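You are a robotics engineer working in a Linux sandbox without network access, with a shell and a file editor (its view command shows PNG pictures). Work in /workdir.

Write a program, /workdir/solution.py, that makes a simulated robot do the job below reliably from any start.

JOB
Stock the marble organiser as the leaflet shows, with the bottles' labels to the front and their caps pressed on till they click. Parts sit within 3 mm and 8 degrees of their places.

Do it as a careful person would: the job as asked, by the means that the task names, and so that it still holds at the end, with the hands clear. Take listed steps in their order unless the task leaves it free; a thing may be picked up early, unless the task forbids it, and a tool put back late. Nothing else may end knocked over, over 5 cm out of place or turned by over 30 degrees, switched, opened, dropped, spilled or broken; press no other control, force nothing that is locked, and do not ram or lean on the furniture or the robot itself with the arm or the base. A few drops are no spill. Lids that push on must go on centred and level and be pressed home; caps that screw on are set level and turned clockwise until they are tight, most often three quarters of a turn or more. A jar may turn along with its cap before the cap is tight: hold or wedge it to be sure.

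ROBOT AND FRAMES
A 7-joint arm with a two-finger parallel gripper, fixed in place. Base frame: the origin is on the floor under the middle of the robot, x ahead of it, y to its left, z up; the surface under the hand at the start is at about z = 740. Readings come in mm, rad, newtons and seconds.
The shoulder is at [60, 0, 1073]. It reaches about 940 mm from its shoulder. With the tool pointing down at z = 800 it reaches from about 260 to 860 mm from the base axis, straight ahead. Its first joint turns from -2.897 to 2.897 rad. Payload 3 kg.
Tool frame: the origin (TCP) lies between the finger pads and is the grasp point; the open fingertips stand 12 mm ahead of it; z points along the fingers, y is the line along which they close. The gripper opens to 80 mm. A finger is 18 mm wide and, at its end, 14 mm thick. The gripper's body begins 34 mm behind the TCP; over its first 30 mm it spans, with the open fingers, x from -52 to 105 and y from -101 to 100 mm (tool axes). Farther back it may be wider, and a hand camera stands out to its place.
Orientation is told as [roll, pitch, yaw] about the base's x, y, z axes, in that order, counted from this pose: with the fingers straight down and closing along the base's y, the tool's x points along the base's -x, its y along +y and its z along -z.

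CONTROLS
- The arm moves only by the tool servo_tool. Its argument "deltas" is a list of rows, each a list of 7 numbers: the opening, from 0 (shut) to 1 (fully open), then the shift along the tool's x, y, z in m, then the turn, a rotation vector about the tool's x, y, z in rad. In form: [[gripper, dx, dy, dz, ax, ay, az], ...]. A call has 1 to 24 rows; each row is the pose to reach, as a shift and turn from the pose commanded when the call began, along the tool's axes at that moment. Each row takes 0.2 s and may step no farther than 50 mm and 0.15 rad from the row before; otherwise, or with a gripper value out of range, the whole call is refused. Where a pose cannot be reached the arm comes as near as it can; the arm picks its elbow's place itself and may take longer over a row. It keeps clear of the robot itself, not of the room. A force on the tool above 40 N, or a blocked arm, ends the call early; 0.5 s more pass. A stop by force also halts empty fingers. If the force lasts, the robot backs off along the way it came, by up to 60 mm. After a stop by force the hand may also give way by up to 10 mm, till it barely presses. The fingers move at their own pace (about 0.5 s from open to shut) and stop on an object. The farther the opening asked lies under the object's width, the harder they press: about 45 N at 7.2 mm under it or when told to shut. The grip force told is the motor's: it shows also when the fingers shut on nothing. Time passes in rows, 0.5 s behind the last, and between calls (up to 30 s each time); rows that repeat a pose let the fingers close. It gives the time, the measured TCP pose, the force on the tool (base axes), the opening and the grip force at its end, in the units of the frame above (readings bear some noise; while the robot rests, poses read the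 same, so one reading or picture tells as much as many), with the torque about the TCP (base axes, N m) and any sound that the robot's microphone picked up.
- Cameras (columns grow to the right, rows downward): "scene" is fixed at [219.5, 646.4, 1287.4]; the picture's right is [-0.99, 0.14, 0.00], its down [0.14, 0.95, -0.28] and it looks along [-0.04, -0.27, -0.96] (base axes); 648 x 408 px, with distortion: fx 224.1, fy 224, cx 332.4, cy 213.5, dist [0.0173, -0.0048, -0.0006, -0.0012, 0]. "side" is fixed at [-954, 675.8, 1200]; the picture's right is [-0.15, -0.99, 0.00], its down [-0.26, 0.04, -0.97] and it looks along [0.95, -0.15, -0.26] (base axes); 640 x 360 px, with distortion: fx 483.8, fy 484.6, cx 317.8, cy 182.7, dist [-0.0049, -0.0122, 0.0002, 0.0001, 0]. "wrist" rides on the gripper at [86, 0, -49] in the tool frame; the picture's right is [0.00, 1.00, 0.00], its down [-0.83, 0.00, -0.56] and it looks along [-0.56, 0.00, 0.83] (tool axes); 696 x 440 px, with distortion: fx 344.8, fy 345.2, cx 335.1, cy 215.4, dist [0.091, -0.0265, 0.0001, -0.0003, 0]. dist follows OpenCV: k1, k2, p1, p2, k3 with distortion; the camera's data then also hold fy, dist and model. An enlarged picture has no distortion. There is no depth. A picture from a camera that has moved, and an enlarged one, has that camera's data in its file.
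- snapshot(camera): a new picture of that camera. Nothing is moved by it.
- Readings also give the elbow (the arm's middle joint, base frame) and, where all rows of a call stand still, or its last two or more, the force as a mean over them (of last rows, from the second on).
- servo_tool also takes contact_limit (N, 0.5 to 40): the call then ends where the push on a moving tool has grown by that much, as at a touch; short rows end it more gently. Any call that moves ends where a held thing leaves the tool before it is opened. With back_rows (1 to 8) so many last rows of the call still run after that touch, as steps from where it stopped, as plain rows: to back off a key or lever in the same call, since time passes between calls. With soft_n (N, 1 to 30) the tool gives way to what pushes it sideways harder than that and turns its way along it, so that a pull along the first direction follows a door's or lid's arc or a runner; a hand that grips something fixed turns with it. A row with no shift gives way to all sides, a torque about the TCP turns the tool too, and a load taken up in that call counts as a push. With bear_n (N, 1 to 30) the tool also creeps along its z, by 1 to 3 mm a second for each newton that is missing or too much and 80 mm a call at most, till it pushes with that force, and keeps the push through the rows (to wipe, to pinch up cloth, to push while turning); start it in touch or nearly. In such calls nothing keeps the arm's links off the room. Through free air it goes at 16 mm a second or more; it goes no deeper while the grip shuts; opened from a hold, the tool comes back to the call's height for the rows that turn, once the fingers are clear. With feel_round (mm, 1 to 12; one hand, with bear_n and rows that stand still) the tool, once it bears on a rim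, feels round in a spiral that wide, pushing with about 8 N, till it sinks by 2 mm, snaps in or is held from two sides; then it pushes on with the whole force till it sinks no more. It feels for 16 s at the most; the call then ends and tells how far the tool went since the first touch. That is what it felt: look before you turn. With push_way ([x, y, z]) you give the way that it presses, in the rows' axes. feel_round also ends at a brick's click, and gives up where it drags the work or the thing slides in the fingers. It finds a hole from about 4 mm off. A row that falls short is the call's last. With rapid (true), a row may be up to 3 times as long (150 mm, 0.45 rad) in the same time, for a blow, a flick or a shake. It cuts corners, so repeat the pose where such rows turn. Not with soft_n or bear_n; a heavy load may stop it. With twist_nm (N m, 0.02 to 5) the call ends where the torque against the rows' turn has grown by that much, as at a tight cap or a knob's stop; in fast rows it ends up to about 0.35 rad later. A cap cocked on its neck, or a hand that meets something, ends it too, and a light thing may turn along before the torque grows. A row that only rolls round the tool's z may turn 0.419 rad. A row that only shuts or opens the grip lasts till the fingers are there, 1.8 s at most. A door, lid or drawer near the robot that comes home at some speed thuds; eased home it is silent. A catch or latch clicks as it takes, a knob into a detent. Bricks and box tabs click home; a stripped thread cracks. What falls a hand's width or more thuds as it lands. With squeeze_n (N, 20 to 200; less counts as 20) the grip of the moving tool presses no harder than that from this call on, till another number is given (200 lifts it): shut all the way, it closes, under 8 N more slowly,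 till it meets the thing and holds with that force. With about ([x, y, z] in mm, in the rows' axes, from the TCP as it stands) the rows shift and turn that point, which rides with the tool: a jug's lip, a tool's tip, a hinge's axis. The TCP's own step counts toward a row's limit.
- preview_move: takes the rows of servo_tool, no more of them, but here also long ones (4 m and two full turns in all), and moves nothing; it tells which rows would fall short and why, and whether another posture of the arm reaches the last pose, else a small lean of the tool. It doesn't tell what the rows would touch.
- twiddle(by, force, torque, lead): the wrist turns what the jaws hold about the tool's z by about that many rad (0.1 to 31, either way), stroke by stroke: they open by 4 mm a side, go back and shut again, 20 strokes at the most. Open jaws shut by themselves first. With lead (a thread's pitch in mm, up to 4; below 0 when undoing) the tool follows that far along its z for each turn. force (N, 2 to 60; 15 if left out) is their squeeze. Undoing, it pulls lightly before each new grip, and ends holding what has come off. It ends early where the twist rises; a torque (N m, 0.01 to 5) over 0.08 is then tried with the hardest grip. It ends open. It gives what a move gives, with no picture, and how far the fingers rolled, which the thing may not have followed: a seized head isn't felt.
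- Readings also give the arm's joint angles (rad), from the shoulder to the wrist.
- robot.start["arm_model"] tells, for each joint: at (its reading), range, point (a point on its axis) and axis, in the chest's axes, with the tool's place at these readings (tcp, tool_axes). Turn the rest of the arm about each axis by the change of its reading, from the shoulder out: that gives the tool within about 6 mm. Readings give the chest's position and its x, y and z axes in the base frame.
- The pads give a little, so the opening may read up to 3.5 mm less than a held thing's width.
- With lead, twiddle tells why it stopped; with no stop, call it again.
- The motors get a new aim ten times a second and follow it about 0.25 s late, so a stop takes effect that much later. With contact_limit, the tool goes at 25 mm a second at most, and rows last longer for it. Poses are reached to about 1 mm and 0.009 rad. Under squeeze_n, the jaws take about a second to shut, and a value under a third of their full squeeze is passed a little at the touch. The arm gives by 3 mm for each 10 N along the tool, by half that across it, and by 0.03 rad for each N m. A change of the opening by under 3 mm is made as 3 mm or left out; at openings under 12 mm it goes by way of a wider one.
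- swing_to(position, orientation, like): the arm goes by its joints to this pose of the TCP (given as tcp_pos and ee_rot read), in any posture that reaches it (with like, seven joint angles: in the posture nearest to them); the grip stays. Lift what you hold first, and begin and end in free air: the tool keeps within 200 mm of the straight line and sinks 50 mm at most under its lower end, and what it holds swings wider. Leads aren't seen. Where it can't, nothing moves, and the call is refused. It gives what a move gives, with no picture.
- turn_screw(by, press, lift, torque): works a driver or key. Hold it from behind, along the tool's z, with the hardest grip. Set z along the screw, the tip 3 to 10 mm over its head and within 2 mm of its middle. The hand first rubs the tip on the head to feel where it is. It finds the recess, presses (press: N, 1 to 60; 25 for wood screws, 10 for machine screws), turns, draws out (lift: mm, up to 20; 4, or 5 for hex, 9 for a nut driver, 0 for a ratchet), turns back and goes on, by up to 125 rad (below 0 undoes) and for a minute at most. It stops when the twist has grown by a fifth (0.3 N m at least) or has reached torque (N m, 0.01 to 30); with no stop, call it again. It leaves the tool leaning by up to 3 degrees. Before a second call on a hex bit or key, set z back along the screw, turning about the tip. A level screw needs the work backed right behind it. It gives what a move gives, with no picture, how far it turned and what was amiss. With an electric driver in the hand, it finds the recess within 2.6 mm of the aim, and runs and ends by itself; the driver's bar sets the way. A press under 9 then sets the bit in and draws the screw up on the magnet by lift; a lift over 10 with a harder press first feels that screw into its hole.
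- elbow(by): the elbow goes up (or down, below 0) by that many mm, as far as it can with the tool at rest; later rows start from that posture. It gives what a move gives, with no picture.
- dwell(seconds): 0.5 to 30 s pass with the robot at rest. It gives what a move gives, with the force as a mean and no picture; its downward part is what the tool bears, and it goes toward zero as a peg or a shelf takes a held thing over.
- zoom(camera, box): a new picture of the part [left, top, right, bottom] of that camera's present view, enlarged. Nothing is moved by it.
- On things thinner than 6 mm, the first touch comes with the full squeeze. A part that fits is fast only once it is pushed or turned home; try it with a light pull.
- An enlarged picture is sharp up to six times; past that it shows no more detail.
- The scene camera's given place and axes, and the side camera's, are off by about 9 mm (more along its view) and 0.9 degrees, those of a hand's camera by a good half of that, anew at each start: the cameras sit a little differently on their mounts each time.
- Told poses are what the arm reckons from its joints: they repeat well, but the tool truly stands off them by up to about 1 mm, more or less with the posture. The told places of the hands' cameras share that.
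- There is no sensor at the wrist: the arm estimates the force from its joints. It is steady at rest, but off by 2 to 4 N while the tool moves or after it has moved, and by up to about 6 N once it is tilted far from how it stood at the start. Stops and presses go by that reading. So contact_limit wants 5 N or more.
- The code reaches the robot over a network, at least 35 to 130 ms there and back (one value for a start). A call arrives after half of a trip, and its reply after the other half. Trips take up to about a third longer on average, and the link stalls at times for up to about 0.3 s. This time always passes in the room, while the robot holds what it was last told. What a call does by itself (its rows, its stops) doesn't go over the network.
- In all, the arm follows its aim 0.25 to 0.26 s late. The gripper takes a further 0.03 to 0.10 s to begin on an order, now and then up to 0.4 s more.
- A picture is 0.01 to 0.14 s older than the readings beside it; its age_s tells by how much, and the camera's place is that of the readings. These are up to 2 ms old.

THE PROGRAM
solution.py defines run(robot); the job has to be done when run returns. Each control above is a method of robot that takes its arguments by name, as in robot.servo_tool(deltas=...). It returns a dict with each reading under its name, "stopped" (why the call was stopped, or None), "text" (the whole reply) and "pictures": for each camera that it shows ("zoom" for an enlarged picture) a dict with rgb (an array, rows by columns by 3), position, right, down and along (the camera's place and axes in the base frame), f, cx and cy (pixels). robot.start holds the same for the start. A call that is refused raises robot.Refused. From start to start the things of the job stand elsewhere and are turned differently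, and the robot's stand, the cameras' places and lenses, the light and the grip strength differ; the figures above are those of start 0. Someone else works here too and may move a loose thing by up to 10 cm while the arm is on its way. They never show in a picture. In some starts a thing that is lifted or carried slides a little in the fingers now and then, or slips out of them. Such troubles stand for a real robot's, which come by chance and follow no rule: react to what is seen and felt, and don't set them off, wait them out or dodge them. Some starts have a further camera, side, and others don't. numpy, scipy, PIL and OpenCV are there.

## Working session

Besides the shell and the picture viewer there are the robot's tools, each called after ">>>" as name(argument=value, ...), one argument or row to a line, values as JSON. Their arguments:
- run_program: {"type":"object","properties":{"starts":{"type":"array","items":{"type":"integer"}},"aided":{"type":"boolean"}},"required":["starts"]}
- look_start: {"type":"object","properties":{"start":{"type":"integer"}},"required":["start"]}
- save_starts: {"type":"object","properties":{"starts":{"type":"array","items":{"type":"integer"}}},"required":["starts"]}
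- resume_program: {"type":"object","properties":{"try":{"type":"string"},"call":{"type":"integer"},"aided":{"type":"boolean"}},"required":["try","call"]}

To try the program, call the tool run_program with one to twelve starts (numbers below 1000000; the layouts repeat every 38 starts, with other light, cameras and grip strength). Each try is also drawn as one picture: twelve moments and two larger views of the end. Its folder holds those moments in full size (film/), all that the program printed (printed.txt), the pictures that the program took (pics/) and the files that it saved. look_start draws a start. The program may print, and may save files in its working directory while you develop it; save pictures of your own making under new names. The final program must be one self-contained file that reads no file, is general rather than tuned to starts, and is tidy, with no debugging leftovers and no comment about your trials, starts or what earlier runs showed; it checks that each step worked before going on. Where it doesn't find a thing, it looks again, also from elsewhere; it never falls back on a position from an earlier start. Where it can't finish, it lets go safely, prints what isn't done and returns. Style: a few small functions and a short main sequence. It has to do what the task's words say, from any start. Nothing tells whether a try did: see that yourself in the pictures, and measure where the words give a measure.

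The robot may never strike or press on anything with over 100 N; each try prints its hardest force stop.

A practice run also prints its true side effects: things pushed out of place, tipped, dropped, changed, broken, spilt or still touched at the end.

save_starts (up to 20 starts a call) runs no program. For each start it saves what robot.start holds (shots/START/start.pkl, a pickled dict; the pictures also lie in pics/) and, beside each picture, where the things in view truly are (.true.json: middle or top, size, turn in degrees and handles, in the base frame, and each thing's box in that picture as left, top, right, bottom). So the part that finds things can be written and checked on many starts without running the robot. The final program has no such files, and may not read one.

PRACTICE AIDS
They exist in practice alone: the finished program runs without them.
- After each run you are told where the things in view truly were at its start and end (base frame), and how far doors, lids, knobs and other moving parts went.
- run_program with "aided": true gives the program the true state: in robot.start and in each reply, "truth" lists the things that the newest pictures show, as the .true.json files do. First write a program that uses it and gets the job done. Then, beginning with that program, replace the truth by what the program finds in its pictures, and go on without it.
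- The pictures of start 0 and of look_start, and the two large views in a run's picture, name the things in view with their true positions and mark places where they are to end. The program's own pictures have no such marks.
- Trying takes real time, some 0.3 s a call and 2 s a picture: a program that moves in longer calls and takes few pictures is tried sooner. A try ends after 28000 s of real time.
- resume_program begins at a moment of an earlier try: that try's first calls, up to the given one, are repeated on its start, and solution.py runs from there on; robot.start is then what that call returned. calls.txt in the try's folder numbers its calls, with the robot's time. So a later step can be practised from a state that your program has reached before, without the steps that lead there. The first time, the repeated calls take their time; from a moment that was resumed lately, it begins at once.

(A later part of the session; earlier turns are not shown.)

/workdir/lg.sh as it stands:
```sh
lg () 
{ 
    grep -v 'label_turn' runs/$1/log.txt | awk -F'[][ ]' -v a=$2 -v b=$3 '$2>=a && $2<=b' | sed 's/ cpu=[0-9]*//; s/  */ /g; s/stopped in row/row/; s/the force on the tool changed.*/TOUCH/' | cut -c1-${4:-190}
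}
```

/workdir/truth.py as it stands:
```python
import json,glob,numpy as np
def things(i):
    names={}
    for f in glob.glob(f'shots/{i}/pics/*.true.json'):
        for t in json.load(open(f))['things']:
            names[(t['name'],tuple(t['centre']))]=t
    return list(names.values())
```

>>> run_program(
  starts=[23,25,27,28,31,32,33,34,36,37,38,39],
)

```text
start 23: the program ran to its end; ended at 835 s after 494 calls; force stops 0; side effects: none; picture: runs/024_start23/film.png
truly, at the start (base frame, mm): small shampoo bottle middle [163.0, 651.0, 774.0], turned -15.0 degrees; small conditioner bottle middle [229.0, 635.0, 774.0], turned -97.0 degrees; small bath gel bottle middle [77.0, 768.0, 774.0], turned -87.0 degrees; small lotion bottle middle [287.0, 731.0, 774.0], turned -10.0 degrees; dental kit carton middle [62.0, 588.0, 757.0], turned 143.0 degrees; comb carton middle [154.0, 806.0, 760.0], turned 118.0 degrees; shower cap carton middle [765.0, 493.0, 766.0], turned -153.0 degrees; sewing kit carton middle [549.0, 135.0, 762.0], turned -30.0 degrees; smoked glass middle [456.0, 223.0, 779.0], turned -143.0 degrees; smoked glass middle [690.0, 328.0, 779.0], turned 62.0 degrees; cotton pad jar middle [658.0, 484.0, 762.0], turned -152.0 degrees; bamboo lid middle [310.0, 318.0, 752.0], turned -158.0 degrees; bath salts jar middle [617.0, 362.0, 767.0], turned -151.0 degrees; cork stopper middle [572.0, 282.0, 750.0], turned 117.0 degrees; welcome card middle [704.0, 173.0, 772.0], turned 45.0 degrees; black bottle cap middle [125.0, 692.0, 748.0], turned -43.0 degrees
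truly, at the end (base frame, mm): small shampoo bottle middle [363.0, 632.0, 780.0], turned -45.0 degrees; small conditioner bottle middle [396.0, 598.0, 780.0], turned -44.0 degrees; small bath gel bottle middle [430.0, 563.0, 780.0], turned -44.0 degrees; small lotion bottle middle [464.0, 529.0, 780.0], turned -44.0 degrees; dental kit carton middle [368.0, 546.0, 763.0], turned 135.0 degrees; comb carton middle [338.0, 517.0, 766.0], turned 135.0 degrees; shower cap carton middle [274.0, 518.0, 772.0], turned -45.0 degrees; sewing kit carton middle [333.0, 459.0, 768.0], turned 135.0 degrees; smoked glass middle [500.0, 484.0, 785.0], turned -83.0 degrees; smoked glass middle [550.0, 434.0, 785.0], turned 122.0 degrees; cotton pad jar middle [409.0, 404.0, 768.0], turned -167.0 degrees; bamboo lid middle [409.0, 404.0, 795.0], turned -158.0 degrees; bath salts jar middle [460.0, 347.0, 773.0], turned -151.0 degrees; cork stopper middle [461.0, 347.0, 802.0], turned 117.0 degrees; welcome card middle [482.0, 414.0, 774.0], turned -45.0 degrees; black bottle cap middle [363.0, 632.0, 812.0], turned -87.0 degrees
The organiser is stocked.
calls 494 sim 834.6 cpu 54

start 25: the program ran to its end; ended at 890 s after 552 calls; force stops 0; side effects: none; picture: runs/024_start25/film.png
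truly, at the start (base frame, mm): small shampoo bottle middle [173.0, 483.0, 774.0], turned -17.0 degrees; small conditioner bottle middle [214.0, 597.0, 774.0], turned -144.0 degrees; small bath gel bottle middle [93.0, 751.0, 774.0], turned -138.0 degrees; small lotion bottle middle [164.0, 654.0, 774.0], turned -16.0 degrees; dental kit carton middle [252.0, 708.0, 757.0], turned 143.0 degrees; comb carton middle [153.0, 833.0, 760.0], turned 82.0 degrees; shower cap carton middle [633.0, 348.0, 766.0], turned 71.0 degrees; sewing kit carton middle [768.0, 231.0, 762.0], turned -5.0 degrees; smoked glass middle [695.0, 407.0, 779.0], turned -105.0 degrees; smoked glass middle [610.0, 241.0, 779.0], turned -92.0 degrees; cotton pad jar middle [572.0, 152.0, 762.0], turned -93.0 degrees; bamboo lid middle [731.0, 46.0, 752.0], turned -102.0 degrees; bath salts jar middle [381.0, 295.0, 767.0], turned -21.0 degrees; cork stopper middle [465.0, 220.0, 750.0], turned -25.0 degrees; welcome card middle [704.0, 173.0, 772.0], turned 45.0 degrees; black bottle cap middle [-9.0, 665.0, 748.0], turned -59.0 degrees
truly, at the end (base frame, mm): small shampoo bottle middle [362.0, 632.0, 780.0], turned -45.0 degrees; small conditioner bottle middle [396.0, 597.0, 780.0], turned -44.0 degrees; small bath gel bottle middle [429.0, 563.0, 780.0], turned -48.0 degrees; small lotion bottle middle [463.0, 530.0, 780.0], turned -45.0 degrees; dental kit carton middle [368.0, 547.0, 763.0], turned 135.0 degrees; comb carton middle [338.0, 517.0, 766.0], turned 135.0 degrees; shower cap carton middle [274.0, 518.0, 772.0], turned 135.0 degrees; sewing kit carton middle [333.0, 458.0, 768.0], turned 135.0 degrees; smoked glass middle [501.0, 485.0, 785.0], turned -45.0 degrees;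 smoked glass middle [550.0, 435.0, 785.0], turned -137.0 degrees; cotton pad jar middle [408.0, 404.0, 768.0], turned -77.0 degrees; bamboo lid middle [408.0, 405.0, 795.0], turned -57.0 degrees; bath salts jar middle [459.0, 347.0, 773.0], turned -66.0 degrees; cork stopper middle [460.0, 348.0, 802.0], turned -25.0 degrees; welcome card middle [482.0, 415.0, 774.0], turned -45.0 degrees; black bottle cap middle [429.0, 563.0, 812.0], turned -61.0 degrees
sewing kit: stopped on the way (stopped in row 5: the held thing left the tool; the commanded pose is now the measured one)
The organiser is stocked.
calls 552 sim 889.5 cpu 69

start 27: the program ran to its end; ended at 813 s after 500 calls; force stops 0; side effects: none; picture: runs/024_start27/film.png
truly, at the start (base frame, mm): small shampoo bottle middle [509.0, 475.0, 774.0], turned -62.0 degrees; small conditioner bottle middle [390.0, 444.0, 774.0], turned -117.0 degrees; small bath gel bottle middle [378.0, 632.0, 774.0], turned -82.0 degrees; small lotion bottle middle [413.0, 571.0, 774.0], turned -43.0 degrees; dental kit carton middle [375.0, 715.0, 757.0], turned 10.0 degrees; comb carton middle [536.0, 610.0, 760.0], turned 117.0 degrees; shower cap carton middle [677.0, -119.0, 766.0], turned -147.0 degrees; sewing kit carton middle [600.0, -123.0, 762.0], turned 7.0 degrees; smoked glass middle [530.0, -188.0, 779.0], turned 107.0 degrees; smoked glass middle [488.0, -85.0, 779.0], turned 34.0 degrees; cotton pad jar middle [392.0, -86.0, 762.0], turned -27.0 degrees; bamboo lid middle [279.0, -200.0, 752.0], turned -145.0 degrees; bath salts jar middle [615.0, -276.0, 767.0], turned 54.0 degrees; cork stopper middle [276.0, -62.0, 750.0], turned -164.0 degrees; welcome card middle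 [420.0, -225.0, 772.0], turned 0.0 degrees; black bottle cap middle [259.0, 631.0, 748.0], turned -58.0 degrees
truly, at the end (base frame, mm): small shampoo bottle middle [502.0, 340.0, 780.0], turned -90.0 degrees; small conditioner bottle middle [503.0, 293.0, 780.0], turned -89.0 degrees; small bath gel bottle middle [502.0, 245.0, 780.0], turned -89.0 degrees; small lotion bottle middle [502.0, 196.0, 780.0], turned -90.0 degrees; dental kit carton middle [447.0, 276.0, 763.0], turned 90.0 degrees; comb carton middle [404.0, 276.0, 766.0], turned 90.0 degrees; shower cap carton middle [360.0, 322.0, 772.0], turned -90.0 degrees; sewing kit carton middle [361.0, 239.0, 768.0], turned 90.0 degrees; smoked glass middle [496.0, 68.0, 785.0], turned -179.0 degrees; smoked glass middle [495.0, 139.0, 785.0], turned 94.0 degrees; cotton pad jar middle [374.0, 146.0, 768.0], turned 19.0 degrees; bamboo lid middle [375.0, 146.0, 795.0], turned -70.0 degrees; bath salts jar middle [370.0, 71.0, 773.0], turned 138.0 degrees; cork stopper middle [370.0, 72.0, 802.0], turned -145.0 degrees; welcome card middle [435.0, 102.0, 774.0], turned -90.0 degrees; black bottle cap middle [502.0, 245.0, 812.0], turned -132.0 degrees
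The organiser is stocked.
calls 500 sim 812.6 cpu 53

start 28: the program ran to its end; ended at 960 s after 561 calls; force stops 0; side effects: none; picture: runs/024_start28/film.png
truly, at the start (base frame, mm): small shampoo bottle middle [513.0, -276.0, 774.0], turned -108.0 degrees; small conditioner bottle middle [411.0, -194.0, 774.0], turned -168.0 degrees; small bath gel bottle middle [408.0, -29.0, 774.0], turned -162.0 degrees; small lotion bottle middle [474.0, -116.0, 774.0], turned -82.0 degrees; dental kit carton middle [589.0, -126.0, 757.0], turned -158.0 degrees; comb carton middle [381.0, -526.0, 760.0], turned 35.0 degrees; shower cap carton middle [316.0, -660.0, 766.0], turned -24.0 degrees; sewing kit carton middle [-44.0, -509.0, 762.0], turned 88.0 degrees; smoked glass middle [138.0, -830.0, 779.0], turned 129.0 degrees; smoked glass middle [60.0, -521.0, 779.0], turned 25.0 degrees; cotton pad jar middle [188.0, -669.0, 762.0], turned -156.0 degrees; bamboo lid middle [-13.0, -597.0, 752.0], turned -131.0 degrees; bath salts jar middle [34.0, -671.0, 767.0], turned -9.0 degrees; cork stopper middle [111.0, -732.0, 750.0], turned 178.0 degrees; welcome card middle [-39.0, -704.0, 772.0], turned -45.0 degrees; black bottle cap middle [456.0, 7.0, 748.0], turned -118.0 degrees
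truly, at the end (base frame, mm): small shampoo bottle middle [419.0, -363.0, 780.0], turned -135.0 degrees; small conditioner bottle middle [385.0, -397.0, 780.0], turned -135.0 degrees; small bath gel bottle middle [351.0, -431.0, 780.0], turned -135.0 degrees; small lotion bottle middle [316.0, -464.0, 780.0], turned -135.0 degrees; dental kit carton middle [335.0, -368.0, 763.0], turned 45.0 degrees; comb carton middle [304.0, -339.0, 766.0], turned -135.0 degrees; shower cap carton middle [305.0, -274.0, 772.0], turned -135.0 degrees; sewing kit carton middle [246.0, -334.0, 768.0], turned 45.0 degrees; smoked glass middle [221.0, -550.0, 785.0], turned -126.0 degrees; smoked glass middle [272.0, -501.0, 785.0], turned 10.0 degrees; cotton pad jar middle [191.0, -409.0, 768.0], turned -155.0 degrees; bamboo lid middle [192.0, -409.0, 795.0], turned -115.0 degrees; bath salts jar middle [135.0, -460.0, 773.0], turned -10.0 degrees; cork stopper middle [135.0, -461.0, 802.0], turned -167.0 degrees; welcome card middle [202.0, -483.0, 774.0], turned -135.0 degrees; black bottle cap middle [351.0, -431.0, 812.0], turned -134.0 degrees
cap: things have moved
The organiser is stocked.
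calls 561 sim 959.3 cpu 79

start 31: the program ran to its end; ended at 1201 s after 670 calls; force stops 0; side effects: none; picture: runs/024_start31/film.png
truly, at the start (base frame, mm): small shampoo bottle middle [170.0, 485.0, 774.0], turned -39.0 degrees; small conditioner bottle middle [295.0, 548.0, 774.0], turned -126.0 degrees; small bath gel bottle middle [56.0, 623.0, 774.0], turned 95.0 degrees; small lotion bottle middle [211.0, 555.0, 774.0], turned 41.0 degrees; dental kit carton middle [311.0, 676.0, 757.0], turned -157.0 degrees; comb carton middle [145.0, 781.0, 760.0], turned -2.0 degrees; shower cap carton middle [703.0, -29.0, 766.0], turned 152.0 degrees; sewing kit carton middle [885.0, 200.0, 762.0], turned 11.0 degrees; smoked glass middle [714.0, 213.0, 779.0], turned 157.0 degrees; smoked glass middle [787.0, 328.0, 779.0], turned -100.0 degrees; cotton pad jar middle [558.0, 144.0, 762.0], turned 14.0 degrees; bamboo lid middle [674.0, 99.0, 752.0], turned -132.0 degrees; bath salts jar middle [793.0, 155.0, 767.0], turned -178.0 degrees; cork stopper middle [516.0, 48.0, 750.0], turned -34.0 degrees; welcome card middle [704.0, 32.0, 772.0], turned 45.0 degrees; black bottle cap middle [121.0, 602.0, 748.0], turned -87.0 degrees
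truly, at the end (base frame, mm): small shampoo bottle middle [362.0, 490.0, 780.0], turned -45.0 degrees; small conditioner bottle middle [396.0, 455.0, 780.0], turned -45.0 degrees; small bath gel bottle middle [430.0, 423.0, 780.0], turned -45.0 degrees; small lotion bottle middle [464.0, 388.0, 780.0], turned -45.0 degrees; dental kit carton middle [368.0, 405.0, 763.0], turned -45.0 degrees; comb carton middle [338.0, 375.0, 766.0], turned 135.0 degrees; shower cap carton middle [275.0, 377.0, 772.0], turned -45.0 degrees; sewing kit carton middle [333.0, 317.0, 768.0], turned -45.0 degrees; smoked glass middle [501.0, 342.0, 785.0], turned -128.0 degrees; smoked glass middle [550.0, 292.0, 785.0], turned -175.0 degrees; cotton pad jar middle [409.0, 262.0, 768.0], turned 29.0 degrees; bamboo lid middle [409.0, 262.0, 795.0], turned -119.0 degrees; bath salts jar middle [459.0, 205.0, 773.0], turned -167.0 degrees; cork stopper middle [460.0, 206.0, 802.0], turned -4.0 degrees; welcome card middle [482.0, 273.0, 774.0], turned -45.0 degrees; black bottle cap middle [362.0, 490.0, 812.0], turned -86.0 degrees
conditioner bottle: stopped while lifting (stopped in row 5: the held thing left the tool; the commanded pose is now the measured one)
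conditioner bottle: it slipped out
sewing kit: it does not go in
bath salts jar: stopped while lifting (stopped in row 5: the held thing left the tool; the commanded pose is now the measured one)
bamboo lid: stopped on the way (stopped in row 4: the held thing left the tool; the commanded pose is now the measured one)
The organiser is stocked.
calls 670 sim 1200.7 cpu 129

start 32: the program ran to its end; ended at 914 s after 544 calls; force stops 0; side effects: none; picture: runs/024_start32/film.png
truly, at the start (base frame, mm): small shampoo bottle middle [536.0, 347.0, 774.0], turned -47.0 degrees; small conditioner bottle middle [477.0, 295.0, 774.0], turned -143.0 degrees; small bath gel bottle middle [408.0, 453.0, 774.0], turned -130.0 degrees; small lotion bottle middle [469.0, 375.0, 774.0], turned -38.0 degrees; dental kit carton middle [537.0, 550.0, 757.0], turned -77.0 degrees; comb carton middle [733.0, 398.0, 760.0], turned 43.0 degrees; shower cap carton middle [499.0, -254.0, 766.0], turned 142.0 degrees; sewing kit carton middle [619.0, -173.0, 762.0], turned -178.0 degrees; smoked glass middle [715.0, -372.0, 779.0], turned -100.0 degrees; smoked glass middle [757.0, -212.0, 779.0], turned 100.0 degrees; cotton pad jar middle [524.0, -186.0, 762.0], turned -88.0 degrees; bamboo lid middle [352.0, -259.0, 752.0], turned -64.0 degrees; bath salts jar middle [577.0, -426.0, 767.0], turned -15.0 degrees; cork stopper middle [374.0, -178.0, 750.0], turned -126.0 degrees; welcome card middle [470.0, -375.0, 772.0], turned 0.0 degrees; black bottle cap middle [312.0, 495.0, 748.0], turned -118.0 degrees
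truly, at the end (base frame, mm): small shampoo bottle middle [553.0, 190.0, 780.0], turned -90.0 degrees; small conditioner bottle middle [552.0, 142.0, 780.0], turned -90.0 degrees; small bath gel bottle middle [552.0, 95.0, 780.0], turned -90.0 degrees; small lotion bottle middle [552.0, 46.0, 780.0], turned -91.0 degrees; dental kit carton middle [497.0, 127.0, 763.0], turned -90.0 degrees; comb carton middle [454.0, 127.0, 766.0], turned 90.0 degrees; shower cap carton middle [410.0, 173.0, 772.0], turned -90.0 degrees; sewing kit carton middle [411.0, 88.0, 768.0], turned -90.0 degrees; smoked glass middle [547.0, -12.0, 785.0], turned -25.0 degrees; smoked glass middle [546.0, -82.0, 785.0], turned 115.0 degrees; cotton pad jar middle [424.0, -5.0, 768.0], turned -28.0 degrees; bamboo lid middle [425.0, -5.0, 795.0], turned -19.0 degrees; bath salts jar middle [420.0, -80.0, 773.0], turned -6.0 degrees; cork stopper middle [420.0, -80.0, 802.0], turned -61.0 degrees; welcome card middle [484.0, -49.0, 774.0], turned -90.0 degrees; black bottle cap middle [552.0, 95.0, 812.0], turned -163.0 degrees
sewing kit: things have moved
sewing kit: things have moved
The organiser is stocked.
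calls 544 sim 914.0 cpu 69

start 33: the program ran to its end; ended at 1038 s after 578 calls; force stops 0; side effects: none; picture: runs/024_start33/film.png
truly, at the start (base frame, mm): small shampoo bottle middle [297.0, 533.0, 774.0], turned -33.0 degrees; small conditioner bottle middle [214.0, 452.0, 774.0], turned 97.0 degrees; small bath gel bottle middle [132.0, 654.0, 774.0], turned -47.0 degrees; small lotion bottle middle [210.0, 633.0, 774.0], turned 8.0 degrees; dental kit carton middle [284.0, 630.0, 757.0], turned 52.0 degrees; comb carton middle [211.0, 533.0, 760.0], turned -46.0 degrees; shower cap carton middle [380.0, 136.0, 766.0], turned -27.0 degrees; sewing kit carton middle [848.0, 7.0, 762.0], turned 177.0 degrees; smoked glass middle [758.0, 97.0, 779.0], turned -19.0 degrees; smoked glass middle [866.0, 114.0, 779.0], turned -46.0 degrees; cotton pad jar middle [732.0, -84.0, 762.0], turned 164.0 degrees; bamboo lid middle [666.0, 174.0, 752.0], turned 76.0 degrees; bath salts jar middle [639.0, -59.0, 767.0], turned -125.0 degrees; cork stopper middle [663.0, 60.0, 750.0], turned -170.0 degrees; welcome card middle [739.0, -4.0, 772.0], turned 45.0 degrees; black bottle cap middle [146.0, 547.0, 748.0], turned -35.0 degrees
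truly, at the end (base frame, mm): small shampoo bottle middle [398.0, 455.0, 780.0], turned -45.0 degrees; small conditioner bottle middle [431.0, 421.0, 780.0], turned -44.0 degrees; small bath gel bottle middle [465.0, 386.0, 780.0], turned -46.0 degrees; small lotion bottle middle [500.0, 352.0, 780.0], turned -44.0 degrees; dental kit carton middle [403.0, 370.0, 763.0], turned 135.0 degrees; comb carton middle [373.0, 340.0, 766.0], turned -45.0 degrees; shower cap carton middle [309.0, 341.0, 772.0], turned 135.0 degrees; sewing kit carton middle [369.0, 282.0, 768.0], turned 135.0 degrees; smoked glass middle [585.0, 257.0, 785.0], turned -49.0 degrees; smoked glass middle [537.0, 307.0, 785.0], turned -75.0 degrees; cotton pad jar middle [445.0, 226.0, 768.0], turned -136.0 degrees; bamboo lid middle [445.0, 227.0, 795.0], turned 106.0 degrees; bath salts jar middle [495.0, 170.0, 773.0], turned -119.0 degrees; cork stopper middle [495.0, 169.0, 802.0], turned -152.0 degrees; welcome card middle [517.0, 238.0, 774.0], turned -45.0 degrees; black bottle cap middle [500.0, 352.0, 812.0], turned -34.0 degrees
conditioner bottle: stopped while lifting (stopped in row 5: the held thing left the tool; the commanded pose is now the measured one)
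dental kit: the fingers closed to 0.6 mm
The organiser is stocked.
calls 578 sim 1038.2 cpu 98

start 34: the program ran to its end; ended at 49 s after 26 calls; force stops 0; side effects: none; picture: runs/024_start34/film.png
truly, at the start (base frame, mm): small shampoo bottle middle [595.0, 237.0, 774.0], turned -61.0 degrees; small conditioner bottle middle [486.0, 208.0, 774.0], turned -157.0 degrees; small bath gel bottle middle [622.0, 377.0, 774.0], turned -120.0 degrees; small lotion bottle middle [460.0, 332.0, 774.0], turned -39.0 degrees; dental kit carton middle [582.0, 517.0, 757.0], turned -152.0 degrees; comb carton middle [816.0, 278.0, 760.0], turned 103.0 degrees; shower cap carton middle [488.0, -231.0, 766.0], turned 1.0 degrees; sewing kit carton middle [611.0, -245.0, 762.0], turned 26.0 degrees; smoked glass middle [465.0, -551.0, 779.0], turned 67.0 degrees; smoked glass middle [680.0, -504.0, 779.0], turned 48.0 degrees; cotton pad jar middle [702.0, -234.0, 762.0], turned 114.0 degrees; bamboo lid middle [557.0, -341.0, 752.0], turned -25.0 degrees; bath salts jar middle [380.0, -189.0, 767.0], turned -61.0 degrees; cork stopper middle [383.0, -98.0, 750.0], turned 17.0 degrees; welcome card middle [520.0, -425.0, 772.0], turned 0.0 degrees; black bottle cap middle [355.0, 288.0, 748.0], turned -94.0 degrees
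truly, at the end (base frame, mm): small shampoo bottle middle [595.0, 237.0, 774.0], turned -61.0 degrees; small conditioner bottle middle [486.0, 208.0, 774.0], turned -157.0 degrees; small bath gel bottle middle [622.0, 377.0, 774.0], turned -120.0 degrees; small lotion bottle middle [460.0, 332.0, 774.0], turned -39.0 degrees; dental kit carton middle [582.0, 517.0, 757.0], turned -152.0 degrees; comb carton middle [816.0, 278.0, 760.0], turned 103.0 degrees; shower cap carton middle [488.0, -231.0, 766.0], turned 1.0 degrees; sewing kit carton middle [611.0, -245.0, 762.0], turned 26.0 degrees; smoked glass middle [465.0, -551.0, 779.0], turned 67.0 degrees; smoked glass middle [680.0, -504.0, 779.0], turned 48.0 degrees; cotton pad jar middle [702.0, -234.0, 762.0], turned 114.0 degrees; bamboo lid middle [557.0, -341.0, 752.0], turned -25.0 degrees; bath salts jar middle [380.0, -189.0, 767.0], turned -61.0 degrees; cork stopper middle [383.0, -98.0, 750.0], turned 17.0 degrees; welcome card middle [520.0, -425.0, 772.0], turned 0.0 degrees; black bottle cap middle [355.0, 288.0, 748.0], turned -94.0 degrees
Giving up: the organiser was not found
Not done: shampoo bottle, conditioner bottle, bath gel bottle, lotion bottle, cap, cap, cap, cap, glass, glass, dental kit, comb, shower cap, sewing kit, card, cotton pad jar, bath salts jar, bamboo lid, cork
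calls 26 sim 49.1 cpu 5

start 36: the program ran to its end; ended at 944 s after 535 calls; force stops 0; side effects: none; picture: runs/024_start36/film.png
truly, at the start (base frame, mm): small shampoo bottle middle [232.0, 515.0, 774.0], turned -15.0 degrees; small conditioner bottle middle [247.0, 428.0, 774.0], turned -107.0 degrees; small bath gel bottle middle [244.0, 642.0, 774.0], turned 66.0 degrees; small lotion bottle middle [284.0, 579.0, 774.0], turned 18.0 degrees; dental kit carton middle [367.0, 548.0, 757.0], turned -142.0 degrees; comb carton middle [345.0, 677.0, 760.0], turned 93.0 degrees; shower cap carton middle [680.0, 231.0, 766.0], turned -10.0 degrees; sewing kit carton middle [798.0, 249.0, 762.0], turned 95.0 degrees; smoked glass middle [598.0, 94.0, 779.0], turned 127.0 degrees; smoked glass middle [863.0, 294.0, 779.0], turned 137.0 degrees; cotton pad jar middle [656.0, 337.0, 762.0], turned 60.0 degrees; bamboo lid middle [530.0, 25.0, 752.0], turned 40.0 degrees; bath salts jar middle [689.0, 100.0, 767.0], turned -142.0 degrees; cork stopper middle [820.0, 41.0, 750.0], turned -33.0 degrees; welcome card middle [739.0, -4.0, 772.0], turned 45.0 degrees; black bottle cap middle [70.0, 523.0, 748.0], turned -73.0 degrees
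truly, at the end (base frame, mm): small shampoo bottle middle [398.0, 455.0, 780.0], turned -45.0 degrees; small conditioner bottle middle [432.0, 420.0, 780.0], turned -44.0 degrees; small bath gel bottle middle [466.0, 387.0, 780.0], turned -45.0 degrees; small lotion bottle middle [500.0, 353.0, 780.0], turned -45.0 degrees; dental kit carton middle [404.0, 370.0, 763.0], turned -45.0 degrees; comb carton middle [373.0, 340.0, 766.0], turned 135.0 degrees; shower cap carton middle [310.0, 340.0, 772.0], turned -45.0 degrees; sewing kit carton middle [369.0, 282.0, 768.0], turned -45.0 degrees; smoked glass middle [585.0, 258.0, 785.0], turned 113.0 degrees; smoked glass middle [535.0, 307.0, 785.0], turned 113.0 degrees; cotton pad jar middle [445.0, 227.0, 768.0], turned -105.0 degrees; bamboo lid middle [445.0, 228.0, 795.0], turned 69.0 degrees; bath salts jar middle [495.0, 170.0, 773.0], turned -164.0 degrees; cork stopper middle [495.0, 170.0, 803.0], turned -18.0 degrees; welcome card middle [517.0, 238.0, 774.0], turned -45.0 degrees; black bottle cap middle [466.0, 387.0, 812.0], turned -121.0 degrees
glass: things have moved
bath salts jar: stopped while lifting (stopped in row 4: the held thing left the tool; the commanded pose is now the measured one)
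The organiser is stocked.
calls 535 sim 944.1 cpu 84

start 37: the program ran to its end; ended at 830 s after 517 calls; force stops 0; side effects: none; picture: runs/024_start37/film.png
truly, at the start (base frame, mm): small shampoo bottle middle [239.0, 443.0, 774.0], turned -15.0 degrees; small conditioner bottle middle [267.0, 382.0, 774.0], turned -67.0 degrees; small bath gel bottle middle [115.0, 563.0, 774.0], turned -39.0 degrees; small lotion bottle middle [185.0, 502.0, 774.0], turned 5.0 degrees; dental kit carton middle [419.0, 682.0, 757.0], turned 18.0 degrees; comb carton middle [326.0, 527.0, 760.0], turned -86.0 degrees; shower cap carton middle [486.0, 51.0, 766.0], turned -177.0 degrees; sewing kit carton middle [836.0, -109.0, 762.0], turned -85.0 degrees; smoked glass middle [656.0, 320.0, 779.0], turned -31.0 degrees; smoked glass middle [674.0, 96.0, 779.0], turned -37.0 degrees; cotton pad jar middle [883.0, 185.0, 762.0], turned -104.0 degrees; bamboo lid middle [732.0, 243.0, 752.0], turned -37.0 degrees; bath salts jar middle [540.0, -5.0, 767.0], turned -63.0 degrees; cork stopper middle [687.0, -86.0, 750.0], turned -51.0 degrees; welcome card middle [774.0, -39.0, 772.0], turned 45.0 degrees; black bottle cap middle [111.0, 493.0, 748.0], turned -51.0 degrees
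truly, at the end (base frame, mm): small shampoo bottle middle [433.0, 419.0, 780.0], turned -45.0 degrees; small conditioner bottle middle [467.0, 385.0, 780.0], turned -45.0 degrees; small bath gel bottle middle [501.0, 351.0, 780.0], turned -46.0 degrees; small lotion bottle middle [535.0, 317.0, 780.0], turned -46.0 degrees; dental kit carton middle [438.0, 335.0, 763.0], turned -45.0 degrees; comb carton middle [410.0, 304.0, 766.0], turned 135.0 degrees; shower cap carton middle [344.0, 306.0, 772.0], turned -45.0 degrees; sewing kit carton middle [405.0, 247.0, 768.0], turned -45.0 degrees; smoked glass middle [620.0, 222.0, 785.0], turned -76.0 degrees; smoked glass middle [571.0, 271.0, 785.0], turned -67.0 degrees; cotton pad jar middle [480.0, 191.0, 768.0], turned -103.0 degrees; bamboo lid middle [481.0, 191.0, 795.0], turned -53.0 degrees; bath salts jar middle [530.0, 134.0, 773.0], turned -63.0 degrees; cork stopper middle [530.0, 134.0, 802.0], turned -21.0 degrees; welcome card middle [553.0, 202.0, 774.0], turned -45.0 degrees; black bottle cap middle [535.0, 317.0, 812.0], turned -112.0 degrees
cap: things have moved
The organiser is stocked.
calls 517 sim 830.1 cpu 68

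start 38: the program ran to its end; ended at 815 s after 495 calls; force stops 0; side effects: none; picture: runs/024_start38/film.png
truly, at the start (base frame, mm): small shampoo bottle middle [126.0, 600.0, 774.0], turned 4.0 degrees; small conditioner bottle middle [279.0, 635.0, 774.0], turned 46.0 degrees; small bath gel bottle middle [-3.0, 734.0, 774.0], turned -69.0 degrees; small lotion bottle middle [188.0, 574.0, 774.0], turned 47.0 degrees; dental kit carton middle [322.0, 770.0, 757.0], turned 124.0 degrees; comb carton middle [155.0, 757.0, 760.0], turned 173.0 degrees; shower cap carton middle [589.0, 159.0, 766.0], turned 153.0 degrees; sewing kit carton middle [472.0, 97.0, 762.0], turned -146.0 degrees; smoked glass middle [688.0, 339.0, 779.0], turned 2.0 degrees; smoked glass middle [468.0, 232.0, 779.0], turned 44.0 degrees; cotton pad jar middle [393.0, 120.0, 762.0], turned 134.0 degrees; bamboo lid middle [760.0, 253.0, 752.0], turned -92.0 degrees; bath salts jar middle [650.0, 22.0, 767.0], turned 122.0 degrees; cork stopper middle [564.0, 447.0, 750.0], turned -139.0 degrees; welcome card middle [633.0, 103.0, 772.0], turned 45.0 degrees; black bottle cap middle [-8.0, 625.0, 748.0], turned -57.0 degrees
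truly, at the end (base frame, mm): small shampoo bottle middle [292.0, 560.0, 780.0], turned -44.0 degrees; small conditioner bottle middle [326.0, 526.0, 780.0], turned -45.0 degrees; small bath gel bottle middle [359.0, 493.0, 780.0], turned -44.0 degrees; small lotion bottle middle [393.0, 458.0, 780.0], turned -44.0 degrees; dental kit carton middle [297.0, 476.0, 763.0], turned 135.0 degrees; comb carton middle [268.0, 446.0, 766.0], turned -45.0 degrees; shower cap carton middle [202.0, 447.0, 772.0], turned -45.0 degrees; sewing kit carton middle [263.0, 388.0, 768.0], turned -45.0 degrees; smoked glass middle [429.0, 414.0, 785.0], turned 62.0 degrees; smoked glass middle [479.0, 363.0, 785.0], turned 104.0 degrees; cotton pad jar middle [338.0, 333.0, 768.0], turned 149.0 degrees; bamboo lid middle [338.0, 333.0, 795.0], turned -61.0 degrees; bath salts jar middle [389.0, 276.0, 773.0], turned 122.0 degrees; cork stopper middle [389.0, 276.0, 802.0], turned -139.0 degrees; welcome card middle [412.0, 343.0, 774.0], turned -45.0 degrees; black bottle cap middle [359.0, 493.0, 812.0], turned -58.0 degrees
The organiser is stocked.
calls 495 sim 814.6 cpu 54

start 39: the program ran to its end; ended at 802 s after 482 calls; force stops 0; side effects: none; picture: runs/024_start39/film.png
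truly, at the start (base frame, mm): small shampoo bottle middle [199.0, 529.0, 774.0], turned 157.0 degrees; small conditioner bottle middle [366.0, 624.0, 774.0], turned -99.0 degrees; small bath gel bottle middle [132.0, 700.0, 774.0], turned 148.0 degrees; small lotion bottle middle [186.0, 593.0, 774.0], turned 21.0 degrees; dental kit carton middle [218.0, 366.0, 757.0], turned -37.0 degrees; comb carton middle [325.0, 734.0, 760.0], turned 61.0 degrees; shower cap carton middle [786.0, 344.0, 766.0], turned -114.0 degrees; sewing kit carton middle [849.0, 112.0, 762.0], turned 179.0 degrees; smoked glass middle [621.0, 470.0, 779.0], turned -65.0 degrees; smoked glass middle [706.0, 384.0, 779.0], turned 87.0 degrees; cotton pad jar middle [551.0, 96.0, 762.0], turned -70.0 degrees; bamboo lid middle [735.0, -62.0, 752.0], turned -138.0 degrees; bath salts jar middle [639.0, 147.0, 767.0], turned 156.0 degrees; cork stopper middle [367.0, 196.0, 750.0], turned 94.0 degrees; welcome card middle [739.0, 67.0, 772.0], turned 45.0 degrees; black bottle cap middle [51.0, 582.0, 748.0], turned -30.0 degrees
truly, at the end (base frame, mm): small shampoo bottle middle [398.0, 525.0, 780.0], turned -45.0 degrees; small conditioner bottle middle [432.0, 491.0, 780.0], turned -45.0 degrees; small bath gel bottle middle [465.0, 458.0, 780.0], turned -46.0 degrees; small lotion bottle middle [499.0, 423.0, 780.0], turned -46.0 degrees; dental kit carton middle [403.0, 441.0, 763.0], turned -45.0 degrees; comb carton middle [373.0, 411.0, 766.0], turned 135.0 degrees; shower cap carton middle [310.0, 412.0, 772.0], turned -45.0 degrees; sewing kit carton middle [369.0, 352.0, 768.0], turned -45.0 degrees; smoked glass middle [585.0, 327.0, 785.0], turned -125.0 degrees; smoked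 glass middle [536.0, 378.0, 785.0], turned 146.0 degrees; cotton pad jar middle [445.0, 298.0, 768.0], turned -40.0 degrees; bamboo lid middle [445.0, 299.0, 795.0], turned -94.0 degrees; bath salts jar middle [496.0, 241.0, 773.0], turned 141.0 degrees; cork stopper middle [497.0, 241.0, 802.0], turned 94.0 degrees; welcome card middle [517.0, 309.0, 774.0], turned -45.0 degrees; black bottle cap middle [432.0, 491.0, 812.0], turned -60.0 degrees
The organiser is stocked.
calls 482 sim 801.4 cpu 54
```

```bash
cd /workdir && . ./lg.sh; lg 024_start34 0 30 200; ls runs/024_start34/pics | head -30
```

```text
[1 t=1] servo 1 [ 378.3 27.4 1087.6] [0. 0. 0.] F [0. 0. 0.1] gap 80.1 0.0 
[2 t=1] snapshot scene
[3 t=4] swing 0 [ 401.9 -15.7 1045. ] [0.1 0. 0.1] F [-3. 2. -0.5] gap 80.1 0.1 
[4 t=4] snapshot wrist
[5 t=7] swing 0 [ 411.4 314.5 1044.7] [-0.1 0. 0.1] F [ 0.3 1.9 -0.2] gap 80.1 0.1 
[6 t=7] snapshot wrist
[7 t=10] swing 0 [ 492.4 184. 1044.9] [ 0.2 0. 90.1] F [-1.2 1.3 0.5] gap 80.1 0.0 
[8 t=10] snapshot wrist
[9 t=13] swing 0 [ 762.1 183.7 1044.7] [ 0. 0. 90.1] F [-1.2 1.7 0.8] gap 80.1 0.0 
[10 t=13] snapshot wrist
[11 t=16] swing 0 [ 761.5 292.3 1044.5] [ 0.1 0.1 179.9] F [-1.7 1.4 1.5] gap 80.1 0.1 
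[12 t=16] snapshot wrist
[13 t=23] swing 0 [ 571.9 284.3 1045.5] [ 0.1 -0.2 -72.7] F [-1.9 1.3 0.1] gap 80.1 0.0 
[14 t=23] snapshot wrist
[15 t=31] swing 0 [ 761.9 -16. 1045. ] [ 0. -0.1 179.8] F [0. 1.2 0. ] gap 80.1 0.0 
[16 t=31] snapshot wrist
[17 t=33] swing 0 [ 571.9 -316.5 1045.3] [ 0.1 0. 90. ] F [ 0.6 1.1 -0.9] gap 80.1 0.1 
[18 t=33] snapshot wrist
[19 t=36] swing 0 [ 750. -317.7 1045. ] [ -0.1 -0.2 163. ] F [-0.3 0.9 0.2] gap 80.1 0.0 
[20 t=36] snapshot wrist
[21 t=43] swing 0 [ 762. -216.3 1044.7] [ -0.1 -0.1 -89.8] F [-0.8 2.3 0.3] gap 80.1 0.1 
[22 t=43] snapshot wrist
[23 t=46] swing 0 [ 491.4 -216.2 1045.4] [ 0. -0.1 -90.3] F [ 0.2 -1.1 1.1] gap 80.1 0.2 
[24 t=46] snapshot wrist
[25 t=49] swing 0 [ 412.2 -346.2 1045.2] [0. 0. 0.] F [0.6 0.6 1. ] gap 80.1 0.2 
[26 t=49] snapshot wrist
[26 t=49] align#1 organiser n=1 s=0.88 d=[-8.8 -9.8 0. ] rv[ 0. 0. -0.5] -> [522.2 -7.2 740. ] rv[ -0. -0. -90.5]
[26 t=49] align#2 organiser n=12 s=0.53 d=[ 1.7 -3.8 0. ] rv[0. 0. 0.5] -> [518.4 -8.9 740. ] rv[ -0. -0. -90.]
[26 t=49] PRINT Giving up: the organiser was not found
[26 t=49] PRINT Not done: shampoo bottle, conditioner bottle, bath gel bottle, lotion bottle, cap, cap, cap, cap, glass, glass, dental kit, comb, shower cap, sewing kit, card, cotton pad jar, bath sal
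[26 t=49] PRINT calls 26 sim 49.1 cpu 5
000_scene.json
000_scene.png
000_side.json
000_side.png
000_wrist.json
000_wrist.png
002_scene.json
002_scene.png
004_wrist.json
004_wrist.png
007_wrist.json
007_wrist.png
009_wrist.json
009_wrist.png
012_wrist.json
012_wrist.png
014_wrist.json
014_wrist.png
017_wrist.json
017_wrist.png
020_wrist.json
020_wrist.png
022_wrist.json
022_wrist.png
025_wrist.json
025_wrist.png
028_wrist.json
028_wrist.png
030_wrist.json
030_wrist.png
```

```bash
cd /workdir && cat rec.py dev.py t36.py; cat > t40.py <<'E'
import sys,glob,cv2,numpy as np
fs=sorted(glob.glob(f'runs/{sys.argv[1]}/pics/*_wrist.png'))[1:13]
ims=[cv2.resize(cv2.imread(f),None,fx=.7,fy=.7,interpolation=cv2.INTER_AREA) for f in fs]
cv2.imwrite('v/m.png',np.vstack([np.hstack(ims[i:i+3]) for i in range(0,12,3)]))
E
python3 t40.py 024_start34
```

```text
from dev import *
import json
class Run:
    def __init__(s,d):
        s.d=d; s.__dict__.update(pickle.load(open(d+'/rec.pkl','rb'))); s.start=int(d.split('start')[1])
        s.rec=[r for r in s.rec if r['camera']=='wrist']
        files=sorted(glob.glob(d+'/pics/*_wrist.json'),key=lambda f:int(f.split('/')[-1].split('_')[0]))[1:]
        for r,f in zip(s.rec,files): r['file']=f
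        s.org=pickle.load(open(d+'/end.pkl','rb'))[0][1]
    def view(s,r,colours=False):
        j=json.load(open(r['file'])); j['rgb']=cv2.imread(r['file'][:-4]+'png')[:,:,::-1]
        v=View(j,[apply(r['tool'],b) for b in finger_blocks(r['gap'],1.5)],s.mount,s.bias); v.tool=r['tool']
        if colours: v.name_colours(s.grey)
        return v
    def things(s,r):
        o,l,st,P=furnish(); T=[o,l,st,*P]
        for t,p in zip(T,r['poses']): t.pose=p
        if r['held'] is not None: T[r['held']].pose=r['tool']@r['hold']
        return T
    def where(s,fn): return [r for r in s.rec if fn in r['stack']]
def truth_of(r,t,within=12):
    tr=r['truth'] or (); tr=tr['things'] if isinstance(tr,dict) else tr
    mid=apply(t.pose,[0,0,t.corners[:,2].max()/2])
    c=[x for x in tr if abs(x['size'][0]-np.ptp(t.corners[:,0]))<2 and norm(x['centre']-mid)<within]
    return c[0] if c else None
def runs(*pats): return [Run(d) for p in pats for d in sorted(glob.glob('runs/'+p))]
def edge_offsets(v,t,others,far=3):
    """model points, and the offset (mm, outward in the picture plane) of the nearest strong edge"""
    p,n=outline(v,t,others); offs=np.arange(-far,far+.1,.5)
    if len(p)<5: return None
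    at=v.project(apply(t.pose,p)); s=contrast(v,at,n,offs); k=s.argmax(1).clip(1,len(offs)-2); i=np.arange(len(p))
    a,b,c=s[i,k-1],s[i,k],s[i,k+1]
    return p,n,offs[k]+.25*(c-a)/np.maximum(2*b-a-c,1e-3),(b>8)&(b>=a)&(b>=c)
def fit_shape(insts,make,x,spread,iters=3,far=3):
    """insts: (thing, views, others); make(thing,*x) sets its blocks"""
    x=np.array(x,float)
    for it in range(iters):
        H=np.eye(len(x))*.5; g=np.zeros(len(x)); cnt=0; ss=[]
        for t,V,O in insts:
            make(t,*x)
            if any(spread): align(t,V,O,spread,(3,3))
            J=[];R=[]
            for v in V:
                make(t,*x); e=edge_offsets(v,t,O,far)
                if e is None: continue
                p,n,o,ok=e; at=v.project(apply(t.pose,p)); cols=[]
                c0=t.corners.copy(); tree=np.vstack([c0]+([t.marks[0]] if t.marks is not None else []))
                for j in range(len(x)):
                    make(t,*(x+np.eye(len(x))[j]*.01)); c1=np.vstack([t.corners]+([t.marks[0]] if t.marks is not None else []))
                    dp=move_of(p,t,tree,c1-tree); cols.append(((v.project(apply(t.pose,p+dp))-at)*n).sum(1)*100)
                for j in np.flatnonzero(spread):
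                    cols.append(((v.project(apply(t.pose@nudge(np.eye(6)[j]*1e-3),p))-at)*n).sum(1)*1e3)
                J.append(np.array(cols).T[ok]); R.append(o[ok])
            if not J: continue
            J=np.vstack(J);R=np.hstack(R); w=1/(1+(R/.8)**2); A=J.T*w@J; b=J.T*w@R; m=len(x); ss.append(R)
            if len(b)>m:
                K=A[:m,m:]@inv(A[m:,m:]+np.eye(len(b)-m)*1e-3); H+=A[:m,:m]-K@A[m:,:m]; g+=b[:m]-K@b[m:]
            else: H+=A; g+=b
        x+=np.linalg.solve(H,g)
    for t,V,O in insts: make(t,*x)
    return x,np.median(abs(np.hstack(ss)))
def move_of(p,t,tree,dc):
    # displacement of edge points: that of the straight edge they lie on (nearest pair of corners)
    segs=[];k=0
    for b in t.blocks:
        n=b.shape[1]; i=np.arange(n)
        segs+=[np.c_[k+i,k+(i+1)%n],np.c_[k+n+i,k+n+(i+1)%n],np.c_[k+i,k+n+i]]; k+=2*n
    if len(tree)>k: segs.append(np.c_[np.arange(k,len(tree)),np.arange(k,len(tree))])
    S=np.vstack(segs); a,b=tree[S[:,0]],tree[S[:,1]]; d=b-a
    u=(((p[:,None]-a)*d).sum(2)/((d*d).sum(1)+1e-9)).clip(0,1); j=norm(p[:,None]-a-u[...,None]*d,axis=2).argmin(1); u=u[np.arange(len(p)),j][:,None]
    return dc[S[j,0]]*(1-u)+dc[S[j,1]]*u
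import glob,pickle,time,sys
exec(''.join(open(f).read() for f in sorted(glob.glob('src/*.py')) if f[4] in PARTS_) if (PARTS_:='abcde') else '')
from truth import things
np.set_printoptions(precision=2,suppress=True,linewidth=170)
def pose_of(r):
    p=shift(*r['tcp_pos']); p[:3,:3]=Rotation.from_euler('xyz',r['ee_rot']).as_matrix(); return p@DOWN
def fingers_at(tool,gap):
    out=[]
    for s in (-1,1):
        out+=[apply(tool,box(21,17,-10,13.5)+[0,s*(gap/2+7),0]),apply(tool,box(24,30,-36,-6)+[0,s*(gap/2+13.5),0])]
    return out
def load(d):
    O,pics,start=pickle.load(open(d+'/log.pkl','rb'))
    cam=inv(pose_of(start))@View(start['pictures']['wrist']).told
    return O,[View(p,fingers_at(View(p).told@inv(cam),80)) for p in pics],start,cam
def draw(view,things,scale=1):
    im=cv2.resize(np.uint8(view.image[:,:,::-1]**(1/2.2)*255),None,fx=scale,fy=scale,interpolation=cv2.INTER_CUBIC); im[cv2.resize(view.free,None,fx=scale,fy=scale,interpolation=0)==0]//=2
    for t in things:
        if t.pose is None: continue
        p,n=outline(view,t,things)
        for q in view.project(apply(t.pose,p)): cv2.circle(im,tuple(np.int32(((q+.5)*scale-.5).round())),0 if scale<2 else 1,(0,0,255),-1)
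    return im
def sheet(ims,cols,scale=1,out='v/a.png'):
    ims=list(ims)+[ims[0]*0]*(-len(ims)%cols)
    cv2.imwrite(out,cv2.resize(np.vstack([np.hstack(ims[k:k+cols]) for k in range(0,len(ims),cols)]),None,fx=scale,fy=scale,interpolation=cv2.INTER_AREA))

KEY={'shampoo':0,'conditioner':1,'gel':2,'lotion':3,'cap':4,'glass':8,'dental':10,'comb':11,'shower':12,'sewing':13,'card':14,'cotton':15,'salts':16,'bamboo':17,'cork':18}
def true_things(i):
    out={}
    for t in things(i%38):
        w=t['name'].split(); k=[KEY[x] for x in w if x in KEY][0]
        if k in out: k+=1
        out[k]=furnish()[3][k]; out[k].pose=standing(*t['centre'][:2],TABLE+4*(k==14),np.radians(t['yaw']))
    return out
def calibrated(d):
    O,V,start,cam=load(d); pose,m=pickle.load(open(d+'/cal.pkl','rb'))
    for v in V: v.pose=v.told@m
    grey=table_grey(V[:12],pose)
    for v in V: v.name_colours(grey)
    org=furnish()[0]; org.pose=pose
    return org,V,int(d.split('start')[1])
from t25 import *
import dev
exec(''.join(open(f).read() for f in sorted(glob.glob('src/*.py')) if f[4] in 'fgh'),dev.__dict__)
half=int(sys.argv[1]); C=dev.candidates; cnt={}
def cand(t,*a,**k):
    for n,p in enumerate(C(t,*a,**k)): cnt[t]=n; yield p
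dev.candidates=cand
S=dev.spot; sup={}
def sp(t,*a): sup[t]=S(t,*a)
dev.spot=sp
class B: pass
ds=[d for p in sys.argv[2:] for d in sorted(glob.glob('runs/'+p))]
for d in ds[half::2]:
    R=Run(d); V=[R.view(r,True) for r in R.rec[:12]]; b=B(); b.organiser,b.leaflet,b.stand,b.parts=furnish(); b.things=[b.organiser,b.leaflet,b.stand,*b.parts]; b.organiser.pose=R.org
    t0=time.time(); dev.locate(b,[b.leaflet,*b.parts],V); T=true_things(R.start)
    out=[f'{t.name}:MISSING' if t.pose is None else f'{t.name}:r{cnt[t]} s{sup[t]:.0f}' for t in [b.leaflet,*b.parts] if t.pose is None or (cnt[t]>1 and sup[t]>60) or sup[t]<60]
    out+=[f'{t.name}:OFF' for k,t in T.items() if not any(p.name==t.name and p.pose is not None and apart(p.pose,t.pose)<3 for p in b.parts)]
    print(d[5:],f'{time.time()-t0:.0f}s',*out,flush=True)
```

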